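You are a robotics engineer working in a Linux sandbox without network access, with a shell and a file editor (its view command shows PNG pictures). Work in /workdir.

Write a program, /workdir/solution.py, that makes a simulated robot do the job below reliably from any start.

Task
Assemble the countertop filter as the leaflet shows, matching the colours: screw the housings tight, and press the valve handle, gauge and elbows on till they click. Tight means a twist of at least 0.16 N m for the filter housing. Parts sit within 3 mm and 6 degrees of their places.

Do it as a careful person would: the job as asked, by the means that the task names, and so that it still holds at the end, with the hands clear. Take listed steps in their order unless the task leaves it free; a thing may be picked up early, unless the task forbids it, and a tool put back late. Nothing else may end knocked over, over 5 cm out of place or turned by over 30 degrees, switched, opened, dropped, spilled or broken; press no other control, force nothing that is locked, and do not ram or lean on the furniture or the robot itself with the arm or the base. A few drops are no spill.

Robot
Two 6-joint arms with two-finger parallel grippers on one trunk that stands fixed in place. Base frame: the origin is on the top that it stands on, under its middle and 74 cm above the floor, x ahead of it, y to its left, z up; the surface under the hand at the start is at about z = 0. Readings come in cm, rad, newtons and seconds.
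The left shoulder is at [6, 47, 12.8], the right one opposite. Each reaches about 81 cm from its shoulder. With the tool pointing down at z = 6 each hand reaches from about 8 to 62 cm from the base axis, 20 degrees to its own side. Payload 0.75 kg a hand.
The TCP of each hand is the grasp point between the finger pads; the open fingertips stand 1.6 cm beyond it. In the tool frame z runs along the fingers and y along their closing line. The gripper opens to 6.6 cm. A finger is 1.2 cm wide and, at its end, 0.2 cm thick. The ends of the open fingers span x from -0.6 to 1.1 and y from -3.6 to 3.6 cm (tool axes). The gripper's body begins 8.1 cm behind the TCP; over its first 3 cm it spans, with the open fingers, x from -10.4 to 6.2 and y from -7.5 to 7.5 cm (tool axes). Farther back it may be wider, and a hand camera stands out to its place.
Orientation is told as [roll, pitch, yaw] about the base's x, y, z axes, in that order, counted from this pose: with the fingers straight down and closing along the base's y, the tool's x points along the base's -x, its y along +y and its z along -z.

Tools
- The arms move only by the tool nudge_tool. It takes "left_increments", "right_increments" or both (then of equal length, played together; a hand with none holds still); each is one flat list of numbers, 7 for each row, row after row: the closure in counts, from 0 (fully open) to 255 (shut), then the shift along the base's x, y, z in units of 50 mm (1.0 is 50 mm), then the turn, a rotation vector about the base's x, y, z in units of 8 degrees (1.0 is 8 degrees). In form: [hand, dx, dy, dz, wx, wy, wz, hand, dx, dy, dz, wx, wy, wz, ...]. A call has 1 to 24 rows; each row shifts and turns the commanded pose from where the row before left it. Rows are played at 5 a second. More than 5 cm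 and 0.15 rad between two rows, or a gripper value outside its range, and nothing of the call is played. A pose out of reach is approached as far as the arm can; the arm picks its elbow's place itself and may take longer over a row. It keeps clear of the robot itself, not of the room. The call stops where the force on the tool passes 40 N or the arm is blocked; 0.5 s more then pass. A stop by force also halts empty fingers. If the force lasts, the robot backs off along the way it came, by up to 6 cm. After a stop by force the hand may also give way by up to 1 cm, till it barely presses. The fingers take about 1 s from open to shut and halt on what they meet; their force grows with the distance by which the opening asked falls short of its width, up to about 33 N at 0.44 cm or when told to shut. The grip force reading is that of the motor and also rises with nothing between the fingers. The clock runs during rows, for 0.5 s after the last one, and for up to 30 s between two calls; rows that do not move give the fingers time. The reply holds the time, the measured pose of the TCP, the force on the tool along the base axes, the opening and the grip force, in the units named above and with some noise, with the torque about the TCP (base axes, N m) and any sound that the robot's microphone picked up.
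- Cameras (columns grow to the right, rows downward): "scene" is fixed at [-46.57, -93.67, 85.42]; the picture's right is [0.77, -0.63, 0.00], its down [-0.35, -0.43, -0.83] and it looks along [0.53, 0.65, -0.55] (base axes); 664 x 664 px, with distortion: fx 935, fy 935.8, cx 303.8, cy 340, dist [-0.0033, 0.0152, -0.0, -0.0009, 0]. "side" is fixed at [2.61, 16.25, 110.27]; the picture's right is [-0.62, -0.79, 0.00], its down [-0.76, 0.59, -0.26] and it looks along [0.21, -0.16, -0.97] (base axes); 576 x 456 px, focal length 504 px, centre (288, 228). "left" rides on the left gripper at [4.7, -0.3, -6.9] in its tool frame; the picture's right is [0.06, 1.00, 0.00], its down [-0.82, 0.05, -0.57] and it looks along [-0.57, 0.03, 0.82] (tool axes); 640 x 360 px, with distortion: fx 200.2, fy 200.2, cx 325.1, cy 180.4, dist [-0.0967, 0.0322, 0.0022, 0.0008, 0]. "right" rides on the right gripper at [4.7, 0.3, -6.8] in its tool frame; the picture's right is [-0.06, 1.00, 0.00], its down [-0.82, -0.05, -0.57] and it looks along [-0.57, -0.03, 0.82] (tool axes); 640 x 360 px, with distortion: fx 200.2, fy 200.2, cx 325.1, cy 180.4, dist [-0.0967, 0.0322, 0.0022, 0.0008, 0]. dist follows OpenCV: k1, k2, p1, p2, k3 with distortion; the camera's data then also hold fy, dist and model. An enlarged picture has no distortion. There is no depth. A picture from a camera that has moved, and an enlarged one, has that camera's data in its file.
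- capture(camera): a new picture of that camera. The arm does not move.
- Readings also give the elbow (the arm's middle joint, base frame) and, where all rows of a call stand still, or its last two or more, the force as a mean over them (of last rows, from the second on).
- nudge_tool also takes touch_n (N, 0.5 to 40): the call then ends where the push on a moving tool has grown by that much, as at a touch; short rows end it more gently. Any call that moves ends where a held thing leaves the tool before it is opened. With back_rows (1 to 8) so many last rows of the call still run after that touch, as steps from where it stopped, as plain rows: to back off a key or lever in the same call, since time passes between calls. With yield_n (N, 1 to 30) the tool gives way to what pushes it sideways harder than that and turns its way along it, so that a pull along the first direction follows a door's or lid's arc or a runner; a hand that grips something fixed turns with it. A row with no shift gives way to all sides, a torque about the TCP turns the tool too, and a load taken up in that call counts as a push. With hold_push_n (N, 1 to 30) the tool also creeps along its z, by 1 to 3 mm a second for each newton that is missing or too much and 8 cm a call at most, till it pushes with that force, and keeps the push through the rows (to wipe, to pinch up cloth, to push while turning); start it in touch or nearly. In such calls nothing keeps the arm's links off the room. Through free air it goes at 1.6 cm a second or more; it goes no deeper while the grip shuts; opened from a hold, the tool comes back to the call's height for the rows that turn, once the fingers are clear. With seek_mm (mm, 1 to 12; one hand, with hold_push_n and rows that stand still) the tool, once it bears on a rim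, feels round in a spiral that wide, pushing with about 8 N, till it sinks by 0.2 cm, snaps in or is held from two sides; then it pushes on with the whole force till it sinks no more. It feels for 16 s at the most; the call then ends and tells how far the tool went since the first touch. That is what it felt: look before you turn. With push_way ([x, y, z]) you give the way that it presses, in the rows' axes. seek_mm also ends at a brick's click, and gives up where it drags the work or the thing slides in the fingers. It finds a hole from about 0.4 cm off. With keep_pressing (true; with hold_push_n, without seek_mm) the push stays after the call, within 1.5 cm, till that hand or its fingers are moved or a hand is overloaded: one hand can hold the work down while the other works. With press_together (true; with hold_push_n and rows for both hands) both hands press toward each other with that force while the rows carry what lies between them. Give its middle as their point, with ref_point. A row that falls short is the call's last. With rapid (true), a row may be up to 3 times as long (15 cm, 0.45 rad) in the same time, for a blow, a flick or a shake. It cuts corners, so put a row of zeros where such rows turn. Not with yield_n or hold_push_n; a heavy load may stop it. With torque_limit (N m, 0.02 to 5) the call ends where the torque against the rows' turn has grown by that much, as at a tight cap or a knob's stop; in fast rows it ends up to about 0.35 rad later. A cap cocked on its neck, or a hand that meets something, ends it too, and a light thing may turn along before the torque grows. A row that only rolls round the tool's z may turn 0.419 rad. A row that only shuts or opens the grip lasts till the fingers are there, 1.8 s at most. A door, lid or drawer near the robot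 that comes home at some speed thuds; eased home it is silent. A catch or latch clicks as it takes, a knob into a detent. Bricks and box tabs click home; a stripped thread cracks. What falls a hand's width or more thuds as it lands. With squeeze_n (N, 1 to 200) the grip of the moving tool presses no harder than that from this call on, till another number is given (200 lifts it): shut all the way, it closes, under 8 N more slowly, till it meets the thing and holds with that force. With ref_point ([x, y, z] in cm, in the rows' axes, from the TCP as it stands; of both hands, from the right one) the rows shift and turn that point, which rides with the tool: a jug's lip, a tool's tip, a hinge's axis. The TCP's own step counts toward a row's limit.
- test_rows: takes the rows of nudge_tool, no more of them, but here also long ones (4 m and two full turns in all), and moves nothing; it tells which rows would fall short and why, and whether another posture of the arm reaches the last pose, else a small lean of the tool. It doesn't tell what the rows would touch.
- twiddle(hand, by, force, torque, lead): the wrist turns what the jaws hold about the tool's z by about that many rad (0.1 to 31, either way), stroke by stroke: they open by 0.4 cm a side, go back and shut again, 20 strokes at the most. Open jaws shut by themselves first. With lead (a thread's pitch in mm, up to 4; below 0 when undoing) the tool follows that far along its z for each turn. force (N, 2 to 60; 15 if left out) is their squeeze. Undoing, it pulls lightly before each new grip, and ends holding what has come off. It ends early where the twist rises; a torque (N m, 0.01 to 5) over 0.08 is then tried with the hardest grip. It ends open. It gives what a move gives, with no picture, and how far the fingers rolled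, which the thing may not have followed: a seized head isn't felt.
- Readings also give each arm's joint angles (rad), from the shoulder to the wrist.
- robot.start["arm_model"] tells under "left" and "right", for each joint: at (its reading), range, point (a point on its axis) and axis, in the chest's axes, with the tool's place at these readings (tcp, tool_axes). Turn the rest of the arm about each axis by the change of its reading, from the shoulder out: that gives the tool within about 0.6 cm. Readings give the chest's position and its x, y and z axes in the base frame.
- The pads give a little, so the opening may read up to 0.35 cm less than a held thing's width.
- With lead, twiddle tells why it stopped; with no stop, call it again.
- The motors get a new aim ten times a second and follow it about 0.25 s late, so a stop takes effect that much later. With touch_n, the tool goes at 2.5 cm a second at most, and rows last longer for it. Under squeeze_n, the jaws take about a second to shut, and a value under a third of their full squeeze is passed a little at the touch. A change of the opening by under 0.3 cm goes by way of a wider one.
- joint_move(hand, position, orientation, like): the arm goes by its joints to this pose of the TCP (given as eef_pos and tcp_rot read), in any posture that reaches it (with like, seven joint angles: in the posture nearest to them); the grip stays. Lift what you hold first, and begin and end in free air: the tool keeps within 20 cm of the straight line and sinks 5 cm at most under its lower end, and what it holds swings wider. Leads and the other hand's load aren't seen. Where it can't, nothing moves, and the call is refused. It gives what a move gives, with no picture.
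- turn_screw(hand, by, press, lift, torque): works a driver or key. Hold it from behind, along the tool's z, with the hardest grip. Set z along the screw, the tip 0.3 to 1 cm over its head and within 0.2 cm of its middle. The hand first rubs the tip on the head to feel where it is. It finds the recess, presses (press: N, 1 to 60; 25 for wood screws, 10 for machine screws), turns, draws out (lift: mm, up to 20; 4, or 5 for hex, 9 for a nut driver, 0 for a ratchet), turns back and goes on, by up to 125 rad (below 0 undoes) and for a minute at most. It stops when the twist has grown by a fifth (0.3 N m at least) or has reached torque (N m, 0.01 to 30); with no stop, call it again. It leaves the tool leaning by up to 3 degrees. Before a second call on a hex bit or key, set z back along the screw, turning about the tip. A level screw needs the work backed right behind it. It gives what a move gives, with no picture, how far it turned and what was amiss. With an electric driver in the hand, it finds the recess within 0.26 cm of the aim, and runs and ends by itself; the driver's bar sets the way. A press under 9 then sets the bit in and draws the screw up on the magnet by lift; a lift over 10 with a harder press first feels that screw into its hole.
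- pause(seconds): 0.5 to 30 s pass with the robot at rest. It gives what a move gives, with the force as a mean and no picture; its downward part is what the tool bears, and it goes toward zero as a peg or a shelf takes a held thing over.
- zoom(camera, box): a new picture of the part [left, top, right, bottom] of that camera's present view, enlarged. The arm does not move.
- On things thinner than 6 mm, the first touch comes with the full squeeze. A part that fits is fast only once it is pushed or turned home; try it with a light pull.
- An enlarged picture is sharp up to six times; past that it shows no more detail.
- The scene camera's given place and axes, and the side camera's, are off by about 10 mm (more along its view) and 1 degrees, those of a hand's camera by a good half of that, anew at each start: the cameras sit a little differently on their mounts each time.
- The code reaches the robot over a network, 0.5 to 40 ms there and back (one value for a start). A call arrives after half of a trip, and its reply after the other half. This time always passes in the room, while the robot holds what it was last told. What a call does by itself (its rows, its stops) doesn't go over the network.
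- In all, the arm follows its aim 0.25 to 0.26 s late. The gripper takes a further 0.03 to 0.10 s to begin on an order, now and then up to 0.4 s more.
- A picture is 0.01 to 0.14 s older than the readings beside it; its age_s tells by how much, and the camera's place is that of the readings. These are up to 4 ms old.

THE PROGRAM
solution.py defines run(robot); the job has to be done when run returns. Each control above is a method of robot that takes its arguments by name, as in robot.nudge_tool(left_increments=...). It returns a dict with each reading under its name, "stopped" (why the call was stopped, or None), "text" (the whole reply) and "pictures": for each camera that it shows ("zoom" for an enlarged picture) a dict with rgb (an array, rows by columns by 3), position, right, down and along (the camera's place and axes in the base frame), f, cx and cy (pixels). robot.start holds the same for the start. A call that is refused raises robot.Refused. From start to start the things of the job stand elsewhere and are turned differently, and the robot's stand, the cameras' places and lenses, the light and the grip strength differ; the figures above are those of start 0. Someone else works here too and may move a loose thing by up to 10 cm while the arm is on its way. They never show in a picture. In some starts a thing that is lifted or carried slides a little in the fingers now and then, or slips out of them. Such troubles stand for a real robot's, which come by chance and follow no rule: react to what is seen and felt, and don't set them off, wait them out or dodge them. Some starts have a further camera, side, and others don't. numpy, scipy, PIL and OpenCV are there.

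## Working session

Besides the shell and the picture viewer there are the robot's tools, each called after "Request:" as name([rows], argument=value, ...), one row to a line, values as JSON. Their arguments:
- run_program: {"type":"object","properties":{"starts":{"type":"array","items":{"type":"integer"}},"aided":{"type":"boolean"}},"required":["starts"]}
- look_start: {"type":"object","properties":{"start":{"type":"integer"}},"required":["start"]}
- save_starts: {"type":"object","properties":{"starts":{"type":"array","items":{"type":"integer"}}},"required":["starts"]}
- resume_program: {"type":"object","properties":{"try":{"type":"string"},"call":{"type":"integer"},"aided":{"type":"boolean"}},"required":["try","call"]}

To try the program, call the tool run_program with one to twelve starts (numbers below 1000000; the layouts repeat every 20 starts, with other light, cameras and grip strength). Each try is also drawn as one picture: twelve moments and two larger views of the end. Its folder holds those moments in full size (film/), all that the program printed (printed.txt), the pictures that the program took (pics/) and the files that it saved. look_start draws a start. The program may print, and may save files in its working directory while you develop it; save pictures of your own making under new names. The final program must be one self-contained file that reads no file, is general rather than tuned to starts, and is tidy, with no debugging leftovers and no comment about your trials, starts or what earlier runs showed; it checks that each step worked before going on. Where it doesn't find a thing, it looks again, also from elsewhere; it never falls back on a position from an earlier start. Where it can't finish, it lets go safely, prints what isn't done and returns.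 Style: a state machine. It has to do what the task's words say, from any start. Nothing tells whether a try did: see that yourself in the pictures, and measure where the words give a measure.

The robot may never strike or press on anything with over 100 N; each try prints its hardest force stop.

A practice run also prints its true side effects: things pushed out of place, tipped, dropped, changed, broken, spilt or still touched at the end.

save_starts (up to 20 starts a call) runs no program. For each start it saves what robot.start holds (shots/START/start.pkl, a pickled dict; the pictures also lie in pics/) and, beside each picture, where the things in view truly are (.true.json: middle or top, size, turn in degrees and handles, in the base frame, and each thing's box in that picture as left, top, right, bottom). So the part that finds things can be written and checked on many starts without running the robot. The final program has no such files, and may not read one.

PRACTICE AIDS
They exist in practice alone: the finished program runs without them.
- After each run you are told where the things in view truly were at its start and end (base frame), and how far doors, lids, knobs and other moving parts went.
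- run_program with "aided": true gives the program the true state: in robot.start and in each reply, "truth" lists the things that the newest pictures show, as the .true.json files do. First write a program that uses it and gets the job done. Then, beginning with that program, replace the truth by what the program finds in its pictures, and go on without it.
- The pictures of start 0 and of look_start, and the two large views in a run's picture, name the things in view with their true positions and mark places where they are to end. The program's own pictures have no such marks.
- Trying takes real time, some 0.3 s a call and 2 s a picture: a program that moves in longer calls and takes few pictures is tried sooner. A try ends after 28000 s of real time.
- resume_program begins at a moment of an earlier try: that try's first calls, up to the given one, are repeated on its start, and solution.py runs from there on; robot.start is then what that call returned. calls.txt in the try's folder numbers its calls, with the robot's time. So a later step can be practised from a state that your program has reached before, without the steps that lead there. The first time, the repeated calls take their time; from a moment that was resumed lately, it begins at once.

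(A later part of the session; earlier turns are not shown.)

```bash
cd /workdir && cat src/40_* src/50_* src/60_*
```

```text
# ---------------------------------------------------------------------------
# Kinematics
# ---------------------------------------------------------------------------

POINT_DOWN = turn(Y * np.pi)
FLANGE = turn(Y * np.pi / 2)
MOVING_JOINTS = [0, 1, 3, 4, 5, 6]


class Linkage:
    """Waist, shoulder, elbow and a wrist whose three axes meet; the left arm mirrors the right."""

    def __init__(self, model, chest):
        points, at = np.array(model["point"]), model["at"]
        side = model["axis"][0][2]
        self.signs = np.array([side, 1, 1, side, 1, side])
        self.limits = np.array(model["range"])[MOVING_JOINTS]
        self.shoulder = points[1] + chest
        self.upper, self.fore, self.tool = norm(np.diff([points[1], points[3], points[5], model["tcp"]], axis=0))
        upper, heading = points[3] - points[1], side * at[0]
        self.crook = np.arctan2(upper[0] * np.cos(heading) + upper[1] * np.sin(heading), upper[2]) - at[1]

    def pose(self, joints):
        waist, shoulder, elbow, roll, pitch, spin = joints
        return (upright(self.shoulder, waist) @ turn(Y * (shoulder + self.crook)) @ shift(Z * self.upper)
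                @ turn(Y * (elbow - self.crook - np.pi / 2)) @ shift(X * self.fore)
                @ turn(X * roll) @ turn(Y * pitch) @ turn(X * spin) @ shift(X * self.tool) @ FLANGE)

    def levers(self, joints):
        """How far out the wrist is from the shoulder and from the elbow, in arm segments."""
        fore = np.sin(joints[1] + joints[2])
        return np.array([0, np.sin(joints[1] + self.crook) + fore, fore, 0, 0, 0])

    def stretch(self, pose):
        """How much farther the wrist could go from the shoulder."""
        return self.upper + self.fore - norm(apply(pose, -Z * self.tool) - self.shoulder)

    def joints(self, pose):
        wrist = apply(pose, -Z * self.tool) - self.shoulder
        span = min(norm(wrist), self.upper + self.fore - 1e-6)
        waist = np.arctan2(wrist[1], wrist[0])
        bend = np.arccos((span ** 2 - self.upper ** 2 - self.fore ** 2) / (2 * self.upper * self.fore))
        lean = np.arctan2(norm(wrist[:2]), wrist[2]) - np.arctan2(self.fore * np.sin(bend), self.upper + self.fore * np.cos(bend))
        rest = inverse(turn(Z * waist) @ turn(Y * (lean + bend - np.pi / 2))) @ pose @ inverse(FLANGE)
        return np.array([waist, lean - self.crook, bend + self.crook, np.arctan2(rest[1, 0], -rest[2, 0]),
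                         np.arccos(np.clip(rest[0, 0], -1, 1)), np.arctan2(rest[0, 1], rest[0, 2])])


# ---------------------------------------------------------------------------
# One arm with its gripper and camera
# ---------------------------------------------------------------------------

FULL_WIDTH = 6.6
PAD = np.array([0.15, 0, 1.3])
JOINT_SPRINGS = np.array([43, 200, 190, 50, 37, 15])
JOINT_FRICTION = np.array([6, 1, 1, 2.5, 1.5, 6]) / 1000
ERROR_SPREAD = np.r_[[0.03] * 6, 0.01, 0.01, [0.008] * 3, [0.12] * 3]
ROOM_FRONT, ROOM_LEFT = 66.0, 61.0


class Setback(Exception):
    """A step didn't work."""


class Halted(Setback):
    """A move ended early."""


def tool_pose(pad, yaw, lean=0.0):
    """The pose with the pads at a point; a lean above zero swings the fingers away from the camera's side."""
    return upright(pad, yaw) @ turn(-Y * lean) @ POINT_DOWN @ shift(-PAD)


class Arm:
    """Poses are true ones: `errors` holds the joints' offsets, their sag and the tool's offset from the readings."""

    def __init__(self, robot, side):
        self.robot, self.side = robot, side
        self.linkage = Linkage(robot.start["arm_model"][side], np.array(robot.start["chest position"]))
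        self.errors, self.cast = np.zeros(len(ERROR_SPREAD)), np.zeros(3)
        self.closure, self.heard = 0.0, ""
        self.take_readings(robot.start)
        self.aim, self.trim = self.joints, np.zeros(6)
        self.lens = Picture(robot.start["pictures"][side])
        self.mount = self.given_mount = inverse(self.lens.pose) @ self.linkage.pose(self.joints)

    def take_readings(self, reply):
        self.width = float(reply[f"{self.side}_width"])
        self.force, self.torque = np.array(reply[f"{self.side}_ft_force"]), np.array(reply[f"{self.side}_wrist_torque"])
        attitude = turn(Rotation.from_euler("xyz", reply[f"{self.side}_tcp_rot"]).as_rotvec())
        self.joints = self.linkage.joints(shift(reply[f"{self.side}_eef_pos"]) @ attitude @ POINT_DOWN)
        self.heard += str(reply.get("heard", ""))

    def drift(self, joints, errors):
        return errors[:6] + self.linkage.levers(joints) * [0, *errors[6:8], 0, 0, 0]

    def pose_at(self, joints, errors=None):
        errors = self.errors if errors is None else errors
        return self.linkage.pose(joints + self.drift(joints, errors)) @ shift(errors[11:]) @ turn(errors[8:11])

    def joints_for(self, pose):
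        joints = self.linkage.joints(pose @ turn(-self.errors[8:11]) @ shift(-self.errors[11:]))
        return joints - self.drift(joints - self.drift(joints, self.errors), self.errors)

    @property
    def pose(self):
        return self.pose_at(self.joints)

    @property
    def camera(self):
        return self.pose @ inverse(self.mount)

    def reaches(self, pose, spare=0.5):
        """Whether the joints have room to spare at a pose, with the back of the upper arm off the wall."""
        if self.linkage.stretch(pose) < spare:
            return False
        joints = self.joints_for(pose)
        margins = np.array([0.3, 0.04, 0.05, 0.8, 0.06, 0.2])
        back = self.linkage.shoulder[1] + self.linkage.upper * np.sin(joints[1]) * np.sin(joints[0])
        return bool((joints > self.linkage.limits[:, 0] + margins).all() and (joints < self.linkage.limits[:, 1] - margins).all()
                    and joints[4] > 0.3 and back < ROOM_LEFT - 2.5)

    def eased(self, pose, pivot=PAD, spare=0.5):
        """The pose, leant about a point of the tool as little as brings it within reach, or None."""
        across = unit(np.cross(Z, pose[:3, 3] - self.linkage.shoulder))
        for lean in sorted(np.arange(-30, 31) * 1.5 * DEG, key=abs):
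            leant = turn_about(apply(pose, pivot), across * lean) @ pose
            if self.reaches(leant, spare):
                return leant
        return None

    def station(self, radius, heading, height, lean=0.0):
        """A pose that faces away from the shoulder; the heading counts toward the other arm."""
        heading *= -np.sign(self.linkage.shoulder[1])
        place = self.linkage.shoulder[:2] + radius * np.array([np.cos(heading), np.sin(heading)])
        return tool_pose([*place, height], heading, lean)

    def reset(self, pose):
        """Go to a pose by the joints, after which the aim is known exactly."""
        aim = self.joints_for(pose)
        pose, like = self.linkage.pose(aim), np.insert(aim * self.linkage.signs, 2, 0)
        angles = Rotation.from_matrix((pose @ inverse(POINT_DOWN))[:3, :3]).as_euler("xyz")
        self.take_readings(self.robot.joint_move(hand=self.side, position=pose[:3, 3].tolist(),
                                                 orientation=angles.tolist(), like=like.tolist()))
        self.aim = aim

    def play(self, aims, **options):
        """Send aims as rows. The robot rounds each shift to 0.01 cm, so the places are rounded first."""
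        for first in range(0, len(aims), 24):
            batch, rows = aims[first:first + 24], []
            for before, after in itertools.pairwise(map(self.linkage.pose, [self.aim, *batch])):
                rows += [self.closure, *(after.round(2) - before.round(2))[:3, 3] / 5,
                         *rotation_vector(after @ inverse(before)) / (8 * DEG)]
            reply = self.robot.nudge_tool(**{f"{self.side}_increments": [float(value) for value in rows]}, **options)
            self.take_readings(reply)
            self.aim = batch[-1]
            if reply["stopped"] or "out of reach" in reply["text"]:
                self.aim = self.joints
                raise Halted(reply["stopped"] or "a pose was out of reach")

    def follow(self, way, step, push=0.0, **options):
        """Pass through closely spaced joint angles, by `step` cm a row at most, and slowly near both ends.

        The aims run ahead of the joints by as much as weight and friction hold them back, and by a push downward.
        """
        aims, drag = [self.aim], np.zeros(6)
        for before, joints in itertools.pairwise([self.joints, *way]):
            drag, sag = np.clip(drag + (joints - before) / 0.002, -1, 1), 0.012 * self.linkage.levers(joints)
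            aims.append(joints - sag + drag * (JOINT_FRICTION + 0.55 * abs(sag)) + self.trim + self.yielding(joints, push))
        pairs = list(itertools.pairwise(map(self.linkage.pose, aims)))
        lengths = np.array([norm((after - before)[:3, 3]) for before, after in pairs])
        angles = np.array([norm(rotation_vector(after @ inverse(before))) for before, after in pairs])
        covered = np.cumsum(lengths) - lengths / 2
        steps = np.minimum(step, 0.7 + 0.5 * np.minimum(covered, lengths.sum() - covered))
        rows = np.r_[0, np.cumsum(np.maximum(lengths / steps, angles / 0.13) + 1e-6)]
        times = np.linspace(0, rows[-1], int(np.ceil(rows[-1])) + 1)[1:]
        self.play([*np.array([np.interp(times, rows, values) for values in np.transpose(aims)]).T, aims[-1]], **options)

    def move(self, goal, push=0.0):
        """Move straight to a pose, and learn from how far the joints that moved end from it."""
        start, before = self.pose, self.joints
        way = [self.joints_for(blend(start, goal, share)) for share in np.linspace(0, 1, 13)[1:]]
        self.follow(way, 0.6, push)
        if not push:
            self.trim = np.clip(self.trim + 0.5 * (way[-1] - self.joints) * (abs(way[-1] - before) > 0.003), -0.008, 0.008)

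    def steer(self, goal, point, push=0.0):
        """Move toward a pose so that a point of the tool gets where the pose has it.

        Small sideways errors are left to the wrist, whose joints stick the least.
        """
        pose, target = self.pose, apply(goal, point)
        twist = rotation_vector(goal @ inverse(pose))
        if norm((target - apply(pose, point))[:2]) < 0.4 and norm(twist[:2]) < 1.5 * DEG:
            pose = turn_about(apply(pose, point), Z * twist[2]) @ pose
            wrist, here = apply(pose, -Z * self.linkage.tool), apply(pose, point)
            goal = turn_about(wrist, np.cross(Z, target - here) / (here - wrist)[2]) @ pose
            goal = shift(target - apply(goal, point)) @ goal
        self.move(goal, push)

    def yielding(self, joints, force):
        """How far the joints give way under a push of the tool straight down."""
        if not force:
            return 0.0
        heights = [apply(self.linkage.pose(joints + change), PAD)[2] for change in 1e-4 * np.eye(7, 6)]
        return -force * (np.array(heights[:6]) - heights[6]) / 1e-2 / JOINT_SPRINGS

    def set_opening(self, width):
        """The opening that the next move brings about."""
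        self.closure = np.clip(255 * (1 - width / FULL_WIDTH), 0, 255)

    def grip(self, width, squeeze=200):
        self.set_opening(width)
        self.play([self.aim] * 3, squeeze_n=squeeze)

    def look(self, points=None):
        """A view from the hand's camera: all of it, or an enlargement of some points in the room."""
        if points is None:
            picture = Picture(self.robot.capture(camera=self.side)["pictures"][self.side])
        else:
            pixels, size = self.lens.project(apply(inverse(self.camera), points)), self.lens.size
            half = size * np.clip(((np.ptp(pixels, axis=0) + 24) / size).max(), 1 / 6, 0.9) / 2
            middle = np.clip((pixels.min(0) + pixels.max(0)) / 2, half, size - half)
            corners = [int(value) for value in (*(middle - half), *(middle + half))]
            picture = Picture(self.robot.zoom(camera=self.side, box=corners)["pictures"]["zoom"])
        picture.remove_cast(self.cast)
        self.joints = self.linkage.joints(picture.pose @ self.given_mount)
        return View(self, picture, self.joints, round(self.width, 1))


@dataclass(eq=False)
class View:
    """A picture with the arm's state. Its methods take and give poses in the room."""
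    arm: Arm
    picture: Picture
    joints: np.ndarray
    width: float

    @property
    def camera(self):
        return self.arm.pose_at(self.joints) @ inverse(self.arm.mount)

    def blockers(self, things):
        to_camera = inverse(self.camera)
        return ([(solid, self.arm.mount) for solid in finger_shape(self.width).solids]
                + [(solid, to_camera @ pose) for solid, pose in things])

    def fit(self, shape, guess, things=(), prior=None, **options):
        camera = self.camera
        prior = inverse(camera) @ (guess if prior is None else prior)
        fit = fit_shape(self.picture, shape, inverse(camera) @ guess, prior, self.blockers(things), **options)
        return replace(fit, pose=camera @ fit.pose)

    def sweep(self, shape, pose, offsets, gap, things=()):
        camera = self.camera
        fit = sweep(self.picture, shape, inverse(camera) @ pose, offsets @ camera[:3, :3], gap, self.blockers(things))
        return replace(fit, pose=camera @ fit.pose)

    def values(self, image, points):
        return self.picture.values(image, apply(inverse(self.camera), points))

    def shows(self, points, things=()):
        """Which of the points are in plain view."""
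        seen = apply(inverse(self.camera), points)
        plain = self.picture.shows(self.picture.project(seen)) & (seen[:, 2] > 3)
        lines = unit(seen)
        for solid, place in self.blockers(things):
            middle = apply(place, solid.middle)
            near = plain & (np.square(lines @ middle) > middle @ middle - solid.radius ** 2)
            plain[near] = ~solid.hides(place, seen[near], 0.1)
        return plain

    def overlooks(self, points):
        """Whether the camera looks down on points steeply enough."""
        camera = self.camera[:3, 3]
        return norm(points[..., :2] - camera[:2]) < 1.1 * camera[2] + 4


# ---------------------------------------------------------------------------
# What stands where, and ways through it
# ---------------------------------------------------------------------------

TRUNK = [Solid(lathe([(5.3, 0), (5.3, 6), (3.5, 12)], count=17)),
         Solid(np.vstack([circle(3.5, 8, count=13), circle(3.5, 70, (-14, 0), count=13)]))]
ARM_BASE = [Solid(lathe([(9.3, 0), (9.3, 13), (6.5, 17)], count=17)), Solid(lathe([(11.5, 0), (11.5, 1.5)], count=17))]
HAND = Solid(hand_points(FULL_WIDTH))
LEAFLET_BODY = Solid(LEAFLET.points, WHITE)


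class Room:
    def __init__(self, arms, jobs):
        self.arms, self.jobs = arms, jobs
        self.parts = [Part(job.kind) for job in jobs]
        self.foot = self.leaflet = None
        self.spots = []

    def fixtures(self):
        things = [(solid, np.eye(4)) for solid in TRUNK]
        things += [(solid, shift([*arm.linkage.shoulder[:2], 0])) for arm in self.arms for solid in ARM_BASE]
        return things + ([] if self.leaflet is None else [(LEAFLET_BODY, self.leaflet)])

    def frame(self):
        return [] if self.foot is None else [(solid, self.foot) for solid in (PLATE, *FOOT.solids)]

    def placed(self, without=None):
        """The kinds and poses of the parts that lie about or are on the foot."""
        return ([(part.kind, part.pose) for part in self.parts if part is not without and part.pose is not None]
                + [(job.kind, self.foot @ job.seat(job.kind.home)) for job in self.jobs if job.done])

    def screens(self, without=None):
        return self.fixtures() + [(solid, pose) for kind, pose in self.placed(without) for solid in kind.screens]

    def obstacles(self, arm, part=None, at=None):
        """All that an arm's hand must keep off, but for a part and for what bears that part at a pose."""
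        things = self.frame() + [(kind.hull, pose) for kind, pose in self.placed(part)]
        if at is not None and part.kind.bottom(at) > PLATE_TOP - 1:
            things = [(solid, pose) for solid, pose in things
                      if solid is not PLATE and norm((apply(pose, solid.middle) - at[:3, 3])[:2]) > 1.2]
        return Obstacles(things + self.fixtures() + [(HAND, parking(other)) for other in self.arms if other is not arm])


class Obstacles:
    def __init__(self, things):
        self.things = [(solid, inverse(pose)) for solid, pose in things]
        corners = [apply(pose, solid.points) for solid, pose in things]
        self.low, self.high = np.array([points.min(0) for points in corners]), np.array([points.max(0) for points in corners])

    def clearance(self, points, enough=3.0):
        low, high = points.min(0), points.max(0)
        gap = min(enough, ROOM_FRONT - high[0], ROOM_LEFT - high[1])
        for index in np.flatnonzero(((self.low < high + enough) & (self.high > low - enough)).all(1)):
            solid, to_solid = self.things[index]
            gap = min(gap, solid.gap(apply(to_solid, points)).min())
        return gap


def parking(arm):
    return arm.station(30, 5 * DEG, 27)


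def ascent(arm, pose, height, pivot):
    """The joints on the way straight up from a pose to a height, leaning where the reach asks for it."""
    rises = np.linspace(0, max(height - pose[2, 3], 0), 12)
    poses = [pose, *(arm.eased(shift(Z * rise) @ pose, pivot, 0.4 + 0.05 * rise) for rise in rises[1:])]
    return None if poses[-1] is None else [arm.joints_for(each) for each in poses if each is not None]


def lift(arm, height):
    way = ascent(arm, arm.pose, height, PAD)
    if way is None:
        raise Setback("the hand can't rise")
    arm.follow(way, 2.0)


def travel(arm, goal, obstacles, load=None, lowest=4.0):
    """Go up, across and down to a pose. `load` holds the points of a held part, in the tool's frame."""
    points = hand_points(FULL_WIDTH) if load is None else np.vstack([hand_points(round(arm.width, 1)), load])
    pivot = PAD if load is None else load[apply(goal, load)[:, 2].argmin()]
    hang = max(pose[2, 3] - apply(pose, points)[:, 2].min() for pose in (arm.pose, goal))
    best_gap, best = -np.inf, None
    for height in np.arange(lowest + hang, 38, 2.5):
        up, down = ascent(arm, arm.pose, height, pivot), ascent(arm, goal, height, pivot)
        if up is None or down is None:
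            continue
        across = np.linspace(up[-1], down[-1], 8 + int(30 * abs(up[-1] - down[-1]).max()))
        swept = [apply(arm.pose_at(joints), points) for joints in across]
        gap = min(min(obstacles.clearance(each), each[:, 2].min() - lowest + 3) for each in swept)
        if gap > best_gap + 0.1:
            best_gap, best = gap, np.array([*up, *across, *down[::-1]])
        if gap > 2.2:
            break
    if best_gap < 0.3:
        raise Setback("there is no clear way")
    arm.trim = np.zeros(6)
    arm.follow(best, 3.5)
```

```bash
cd /workdir && cat src/70_* src/80_*
```

```text
# ---------------------------------------------------------------------------
# Finding things
# ---------------------------------------------------------------------------

TABLE_X, TABLE_Y = (0, 66), (-64, 60)


def grid(reach, step, heights=(0,)):
    steps = np.arange(-reach, reach + 1e-6, step)
    return box(steps, steps, heights)


def table_points(step):
    return np.stack(np.meshgrid(np.arange(*TABLE_X, step), np.arange(*TABLE_Y, step), [0.0], indexing="ij"), -1).reshape(-1, 3)


def find_mount(arm, views):
    """How the camera sits on the hand, from the fingertips in its pictures."""
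    shape, fits = finger_shape(views[0].width), []
    for view in views:
        guess = sweep(view.picture, shape, arm.given_mount, grid(1.8, 0.2, np.arange(-2.4, 2.5, 0.3)), 0.12).pose
        fits.append(fit_shape(view.picture, shape, guess, guess, reach=0.3, slack=(0.008, 0.008, 0.008, 1, 1, 1)))
    fits = [fit for fit in fits if fit.share > 0.6]
    if not fits:
        raise Setback(f"the {arm.side} camera doesn't show its fingers")
    return min(fits, key=lambda fit: sum(norm((fit.pose - other.pose)[:3, 3]) for other in fits)).pose


def blobs(view, paint, height):
    """Where the patches of a paint lie, if they are at a given height."""
    _, _, stats, middles = cv2.connectedComponentsWithStats(np.uint8(paint.covers(view.picture.logs, strict=True)))
    largest = [index for index in 1 + np.argsort(-stats[1:, cv2.CC_STAT_AREA])[:12] if stats[index, cv2.CC_STAT_AREA] > 12]
    if not largest:
        return []
    camera = view.camera
    rays = view.picture.rays(middles[largest]) @ camera[:3, :3].T
    return [camera[:3, 3] + ray * (height - camera[2, 3]) / ray[2] for ray in rays if ray[2] < -0.3]


def find_foot(views):
    """Try each pair of coloured patches that are as far apart as two of the foot's marks."""
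    marks = {RED: STUBS["red"], BLUE: STUBS["blue"], YELLOW: STUBS["valve"], ORANGE: SOCKETS["ceramic"]}
    fits = []
    for view in views:
        found, rough = {paint: blobs(view, paint, PLATE_TOP + 0.4) for paint in marks}, []
        for one, other in itertools.combinations(marks, 2):
            span = complex(*marks[other]) - complex(*marks[one])
            for here, there in itertools.product(found[one], found[other]):
                ratio = complex(*(there - here)[:2]) / span
                if abs(abs(ratio) - 1) < 0.12:
                    middle = np.r_[np.add(marks[one], marks[other]) / 2, 0.4]
                    guess = upright((here + there) / 2, np.angle(ratio)) @ shift(-middle)
                    rough.append(view.sweep(FOOT, guess, grid(0.4, 0.4), 0.4))
        if rough:
            fits.append(view.fit(FOOT, best_of(rough).pose, reach=1.0))
    fit = best_of(fits)
    return fit.pose if fit.share > 0.4 and fit.shown > 100 else None


def track_foot(view, guess, things=(), slack=(0.1, 0.1, 0.1, 2, 2, 2)):
    """Fit the foot to a view, from a guess that may be a few cm off."""
    fits = [view.fit(FOOT, guess, things, slack=slack)]
    if fits[0].share < 0.7:
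        rough = best_of(view.sweep(FOOT, guess @ turn(Z * yaw * DEG), grid(3.6, 0.3), 0.3, things) for yaw in (0, -4, 4))
        for start in (guess, rough.pose):
            fits.append(view.fit(FOOT, view.fit(FOOT, start, things, reach=1.4, slack=slack).pose, things, start, slack=slack))
    return best_of(fits)


def calibrate(arms, sightings):
    """Set the arms' errors so that all their sightings of the foot agree on one level pose, and return that."""
    floor = np.diag(np.square([0.003] * 3 + [0.08] * 3))
    notes = [(view, inverse(view.arm.pose_at(view.joints)) @ fit.pose, np.linalg.inv(np.linalg.cholesky(fit.covariance + floor)))
             for view, fit in sightings]

    def unpack(values):
        return upright([*values[:2], PLATE_TOP], values[2]), dict(zip(arms, values[3:].reshape(len(arms), -1)))

    def misfits(values):
        foot, errors = unpack(values)
        gaps = [inverse(view.arm.pose_at(view.joints, errors[view.arm]) @ seen) @ foot for view, seen, _ in notes]
        return np.concatenate([weights @ np.r_[rotation_vector(gap), gap[:3, 3]] for gap, (_, _, weights) in zip(gaps, notes)]
                              + [each / ERROR_SPREAD for each in errors.values()])

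    guess = best_of(fit for _, fit in sightings).pose
    start = np.concatenate([guess[:2, 3], [yaw_of(guess)], *(arm.errors for arm in arms)])
    foot, errors = unpack(least_squares(misfits, start, loss="soft_l1", f_scale=2, x_scale="jac", max_nfev=40).x)
    for arm in arms:
        arm.errors = errors[arm]
    return foot


def find_cast(sightings):
    """How the colour of the foot's plate differs in some views from the one that the paints are meant for."""
    spots, logs = box(np.arange(-14, 15), (-6, -2.6, -1, 6.3), [0]), []
    for view, fit in sightings:
        points = apply(fit.pose, spots)
        logs += list(view.values(view.picture.logs, points[view.shows(points)]))
    return np.median([each - each[1] for each in logs], 0) - [0.02, 0, -0.07]


def find_leaflet(views):
    middle = np.array([52.0, -8.0, 0.0])
    rough = best_of(view.sweep(LEAFLET, upright(middle + place, yaw * DEG), grid(5, 0.7), 0.6)
                    for view in views for place in box((-4, 4), (-9, 0, 9), [0]) for yaw in (-4, 0, 4))
    fit = best_of(view.fit(LEAFLET, rough.pose, reach=1.5, slack=(0.005, 0.005, 0.1, 2, 2, 0.2)) for view in views)
    return fit.pose if fit.share > 0.3 else None


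def attitudes(kind, tumbled, step):
    """The ways in which a part can be turned as it rests: upright, or tumbled."""
    if tumbled:
        return [turn(Z * yaw) @ turn(tumble) for tumble in kind.tumbles for yaw in np.arange(0, 2 * np.pi, step)]
    return [turn(Z * yaw) for yaw in np.arange(0, kind.period or step, step)]


def resting_slack(pose, shifts):
    """The slack of a resting part: it turns freely about the vertical, and tips but little."""
    return np.r_[np.where(abs(pose[2, :3]) > 0.7, 0.3, 0.03), np.where(abs(pose[2, :3]) > 0.7, 0.35, shifts)]


def distinct(kind, fits, count, apart=0.8):
    """The best fits that don't overlap."""
    chosen = []
    while fits and len(chosen) < count:
        chosen.append(best_of(fits))
        taken = apply(chosen[-1].pose, kind.hull.middle)
        fits = [fit for fit in fits if norm(apply(fit.pose, kind.hull.middle) - taken) > apart * kind.hull.radius]
    return chosen


def propose(view, kind, tumbled, places, things):
    """A few poses at which a view may show a part that rests on one of some closely spaced places."""
    places, rough = places[view.overlooks(places)], []
    mask = cv2.dilate(np.uint8(kind.paint.covers(view.picture.logs, strict=True)), np.ones((3, 3))) > 0
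    for attitude in attitudes(kind, tumbled, (15 if kind.hull.radius > 4 else 60 if kind.sketch else 30) * DEG):
        rest = kind.resting(attitude)
        mark = apply(rest, kind.mark)
        marked = places[view.values(mask, places + mark)]
        marked = marked[view.shows(marked + mark, things)]
        tiles = (marked // 10) @ [100, 1, 0]
        for tile in np.unique(tiles):
            middle = marked[tiles == tile].mean(0)
            rough.append(view.sweep(kind.from_afar(rest), shift(middle) @ rest, marked[tiles == tile] - middle, 0.2, things))
    return distinct(kind, [fit for fit in rough if fit.share > 0.3], 4, 0.4)


def pooled(pose, fits):
    """One verdict on a pose from its fits in several views; a view in which it may be hidden counts less."""
    weights = [0.1 + fit.share for fit in fits]
    return Fit(pose, np.dot(weights, [fit.shown for fit in fits]), np.dot(weights, [fit.expected for fit in fits]))


def find_parts(views, kind, tumbled, places, things, count):
    """Where the views show parts of a kind, the surest first."""
    for solid, pose in things:
        places = places[solid.gap(apply(inverse(pose), places + Z)) > 0.5]
    rough, fine = [], []
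    for proposal in (fit.pose for view in views for fit in propose(view, kind, tumbled, places, things)):
        rough.append(pooled(proposal, [view.sweep(kind.from_afar(proposal), proposal, grid(0.4, 0.2), 0.2, things)
                                       for view in views if view.overlooks(proposal[:3, 3])]))
    for proposal in (fit.pose for fit in distinct(kind, rough, count + 2, 0.4)):
        shape, near = kind.from_afar(proposal), [view for view in views if view.overlooks(proposal[:3, 3])]
        pose = best_of(view.fit(shape, proposal, things, reach=0.4, slack=resting_slack(proposal, 0.6)) for view in near).pose
        fine.append(pooled(pose, [view.fit(shape, pose, things, reach=0.3, slack=[0.02] * 3 + [0.25] * 3) for view in near]))
    return distinct(kind, fine, count)


def refit(view, kind, guess, things, slack):
    """Fit a part close by. While its borders don't show clearly, try again from guesses scattered about the best."""
    best, random = view.fit(kind.shape, guess, things, reach=0.25, slack=slack), np.random.default_rng(0)
    for _ in range(12):
        if best.share > kind.clear_share:
            break
        change = turn_about(kind.pinches[0].point, random.normal(0, 0.04, 3)) @ shift(random.normal(0, 0.25, 3))
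        best = best_of([best, view.fit(kind.shape, best.pose @ change, things, guess, reach=0.35, slack=slack)])
    return best


def locate(view, kind, guess, things, reach, turned=False):
    """Fit a resting part that is within `reach` of a guess, and maybe turned any way."""
    middle, period = apply(guess, kind.hull.middle), (kind.period if stands(guess) else 2 * np.pi)
    rough = [view.sweep(kind.shape, turn_about(middle, Z * yaw) @ guess, grid(reach, 0.15, (-0.5, 0, 0.5)), 0.12, things)
             for yaw in np.arange(0, turned * period + 1e-6, 15 * DEG)]
    rough = sorted(rough, key=lambda fit: -fit.merit)[:3]
    return best_of(refit(view, kind, fit.pose, things, resting_slack(fit.pose, 2.0)) for fit in rough)


def find_spots(views, things):
    """Places on the table about which the views show no edge."""
    def near(flags):
        disc = cv2.getStructuringElement(cv2.MORPH_ELLIPSE, (17, 17))
        return cv2.filter2D(np.float32(flags).reshape(rows, -1), -1, disc).ravel()

    points = table_points(0.4)
    rows, votes = len(np.unique(points[:, 0])), np.zeros(len(points))
    for view in views:
        edges = norm(cv2.morphologyEx(view.picture.logs, cv2.MORPH_GRADIENT, np.ones((3, 3)))) > 0.25
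        plain = view.overlooks(points)
        plain[plain] = view.shows(points[plain], things)
        votes += (near(~plain) < 0.5) * np.where(near(view.values(edges, points)) < 2.5, 1, -1.5)
    return points[(votes > 0) & (np.rint(points / 0.4) % 5 == 0).all(1)]


# ---------------------------------------------------------------------------
# Choosing arms and grips
# ---------------------------------------------------------------------------

LEANS = np.array([0, 5, -5, 10, -10, 17, -17, 24, -24, 31, -31, 38, -38, 45, -45, 52, -52]) * DEG
YAW_STEP = 15 * DEG
RELAY_EFFORT = 3.5


@dataclass(frozen=True, eq=False)
class Hold:
    """An arm's grip on a part, with the tool's pose in the part's frame."""
    arm: Arm
    pinch: Pinch
    tool: np.ndarray


@dataclass
class Stop:
    """A part's pose with a hold on it, and how awkward that is."""
    effort: float
    hold: Hold
    pose: np.ndarray


@dataclass
class Leg:
    """One carry of a part, to its seat or to a spot from which it is taken anew."""
    effort: float
    start: Stop = None
    end: Stop = None
    to_seat: bool = False


def easiest(options):
    return min(options, key=lambda option: option.effort, default=Leg(np.inf))


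def list_holds(arms, kind):
    return [Hold(arm, pinch, tool_pose(pinch.point, yaw, lean))
            for arm, pinch, lean in itertools.product(arms, kind.pinches, LEANS)
            for yaw in np.arange(0, (kind.period or YAW_STEP) - 1e-6, YAW_STEP)
            if pinch.line is None or abs(turn(Z * yaw)[:3, 1] @ pinch.line) > 0.999]


def effort_of(hold, pose, rise, obstacles):
    """How awkward it is to bring the hand down by `rise` to its hold on a part; infinite where it can't be done."""
    arm, tool = hold.arm, pose @ hold.tool
    raised = shift(Z * rise) @ tool
    if abs(tool[2, 1]) > 0.35 or tool[2, 2] > -0.55 or not (arm.reaches(raised, 0.8) and arm.reaches(tool, 0.8)):
        return np.inf
    hand = hand_points(hold.pinch.opening)
    points, floor = apply(tool, hand), PLATE_TOP * (pose[2, 3] > PLATE_TOP - 0.1)
    gap = min(obstacles.clearance(points), points[hand[:, 2] < -2, 2].min() - floor)
    if gap < 0.35:
        return np.inf
    spin = abs(arm.joints_for(tool)[5])
    return (hold.pinch.effort + (np.arccos(-tool[2, 2] * 0.99999) / (20 * DEG)) ** 2 + 10 * abs(tool[2, 1]) + max(2 - gap, 0) ** 2
            + 0.15 * max(4 - arm.linkage.stretch(raised), 0) ** 2 + 0.05 * spin + 3 * max(spin - 2.6, 0))


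def blindness(room, part, hold, seat):
    """An effort for how little of the foot the hand's camera sees as the part nears its seat."""
    arm, pose = hold.arm, shift(Z * 2.5) @ seat
    view = View(arm, arm.lens, arm.joints_for(pose @ hold.tool), hold.pinch.width)
    blockers = view.blockers(room.screens(part) + [(solid, pose) for solid in part.kind.screens])
    samples = border_samples(arm.lens, FOOT, inverse(view.camera) @ room.foot, blockers)
    return (220 / (1 + sum(border.weight * len(points) for border, points, _, _ in samples))) ** 2


def stops_at(kind, pose, rise, holds, obstacles, surcharge=None):
    """For each hold that will do at a pose, its easiest stop among the turns that leave the part the same."""
    def stop(hold, like):
        effort = effort_of(hold, like, rise, obstacles[hold.arm])
        return Stop(effort + surcharge(hold, like) if surcharge and effort < np.inf else effort, hold, like)

    likes = [pose @ turn(Z * yaw) for yaw in np.arange(0, 2 * np.pi - 1e-6, kind.period or YAW_STEP)]
    stops = [easiest(stop(hold, like) for like in likes) for hold in holds]
    return {each.hold: each for each in sorted(stops, key=lambda each: each.effort) if each.effort < np.inf}


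def join(starts, ends, to_seat):
    return easiest(Leg(stop.effort + ends[hold].effort, stop, ends[hold], to_seat) for hold, stop in starts.items() if hold in ends)


def handiest_spots(room, part, arms, count=5):
    obstacles = room.obstacles(arms[0], part)

    def drawback(spot):
        spans = np.array([norm((spot - arm.linkage.shoulder)[:2]) for arm in arms])
        return (np.square(np.maximum(abs(spans - 38) - 8, 0)).sum() / 50 + 0.01 * norm(spot - part.pose[:3, 3])
                + 0.1 * (8 - gaps[tuple(spot)]) ** 2)

    gaps = {tuple(spot): obstacles.clearance(spot[None] + 2 * Z, 8.0) for spot in room.spots}
    chosen = []
    for spot in sorted(room.spots, key=drawback):
        if gaps[tuple(spot)] > 4.2 and len(chosen) < count and all(norm(spot - other) > 3.5 for other in chosen):
            chosen.append(spot)
    return chosen


def plan_leg(room, job, part):
    """The first leg of the easiest way to bring a part to a seat."""
    kind, seat = job.kind, room.foot @ job.seat(job.kind.home)
    holds, on_table = list_holds(room.arms, kind), {arm: room.obstacles(arm, part) for arm in room.arms}
    picks = stops_at(kind, part.pose, 3.0, holds, {arm: room.obstacles(arm, part, part.pose) for arm in room.arms})
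    seats = stops_at(kind, seat, kind.gates[0].height - kind.home + 1.5, holds,
                     {arm: room.obstacles(arm, part, seat) for arm in room.arms}, partial(blindness, room, part))
    best = join(picks, seats, True)
    for giver, taker in itertools.product(room.arms, repeat=2):
        first, second = ([hold for hold in stops if hold.arm is arm][:12] for stops, arm in ((picks, giver), (seats, taker)))
        for spot in handiest_spots(room, part, (giver, taker)) if first and second else ():
            for attitude in attitudes(kind, False, 2 * YAW_STEP):
                if best.effort > picks[first[0]].effort + seats[second[0]].effort + RELAY_EFFORT + 0.5:
                    pose = kind.resting(attitude, spot)
                    leg = join(picks, stops_at(kind, pose, 3.0, first, on_table), False)
                    rest = join(stops_at(kind, pose, 3.0, second, on_table), seats, True)
                    best = easiest([best, replace(leg, effort=leg.effort + rest.effort + RELAY_EFFORT)])
    if best.effort == np.inf and tilt_of(part.pose) > 120 * DEG:
        best = easiest(join(picks, stops_at(kind, kind.resting(turn(Z * yaw) @ turn(kind.tumbles[0]), spot), 3.0, picks, on_table), False)
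                       for arm in room.arms for spot in handiest_spots(room, part, [arm], 2)
                       for yaw in np.arange(0, 2 * np.pi, 3 * YAW_STEP))
    return best


@dataclass
class Stroke:
    """A hold on a housing, and the yaws between which the hand can turn it."""
    effort: float
    hold: Hold
    start: float
    end: float


def plan_stroke(room, part, near):
    """The longest stroke, with little lean and, where it matters little, by the arm that is `near`."""
    strokes, yaws = [], np.arange(0, 4 * np.pi, YAW_STEP)
    for hold in list_holds(room.arms, HOUSING):
        lean, obstacles = np.pi - tilt_of(hold.tool), room.obstacles(hold.arm, part, part.pose)
        if lean > 25 * DEG:
            continue
        free = [effort_of(hold, upright(part.pose[:3, 3], yaw), 1.5, obstacles) < 5 for yaw in yaws]
        for is_free, run in itertools.groupby(zip(free, yaws), key=lambda pair: pair[0]):
            run = [yaw for _, yaw in run]
            if is_free and len(run) > 2:
                strokes.append(Stroke(19 / (run[-1] - run[0]) + lean / (3 * DEG) + (hold.arm is not near), hold, run[-1], run[0]))
    if not strokes:
        raise Setback("no hand can turn the housing")
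    return easiest(strokes)
```

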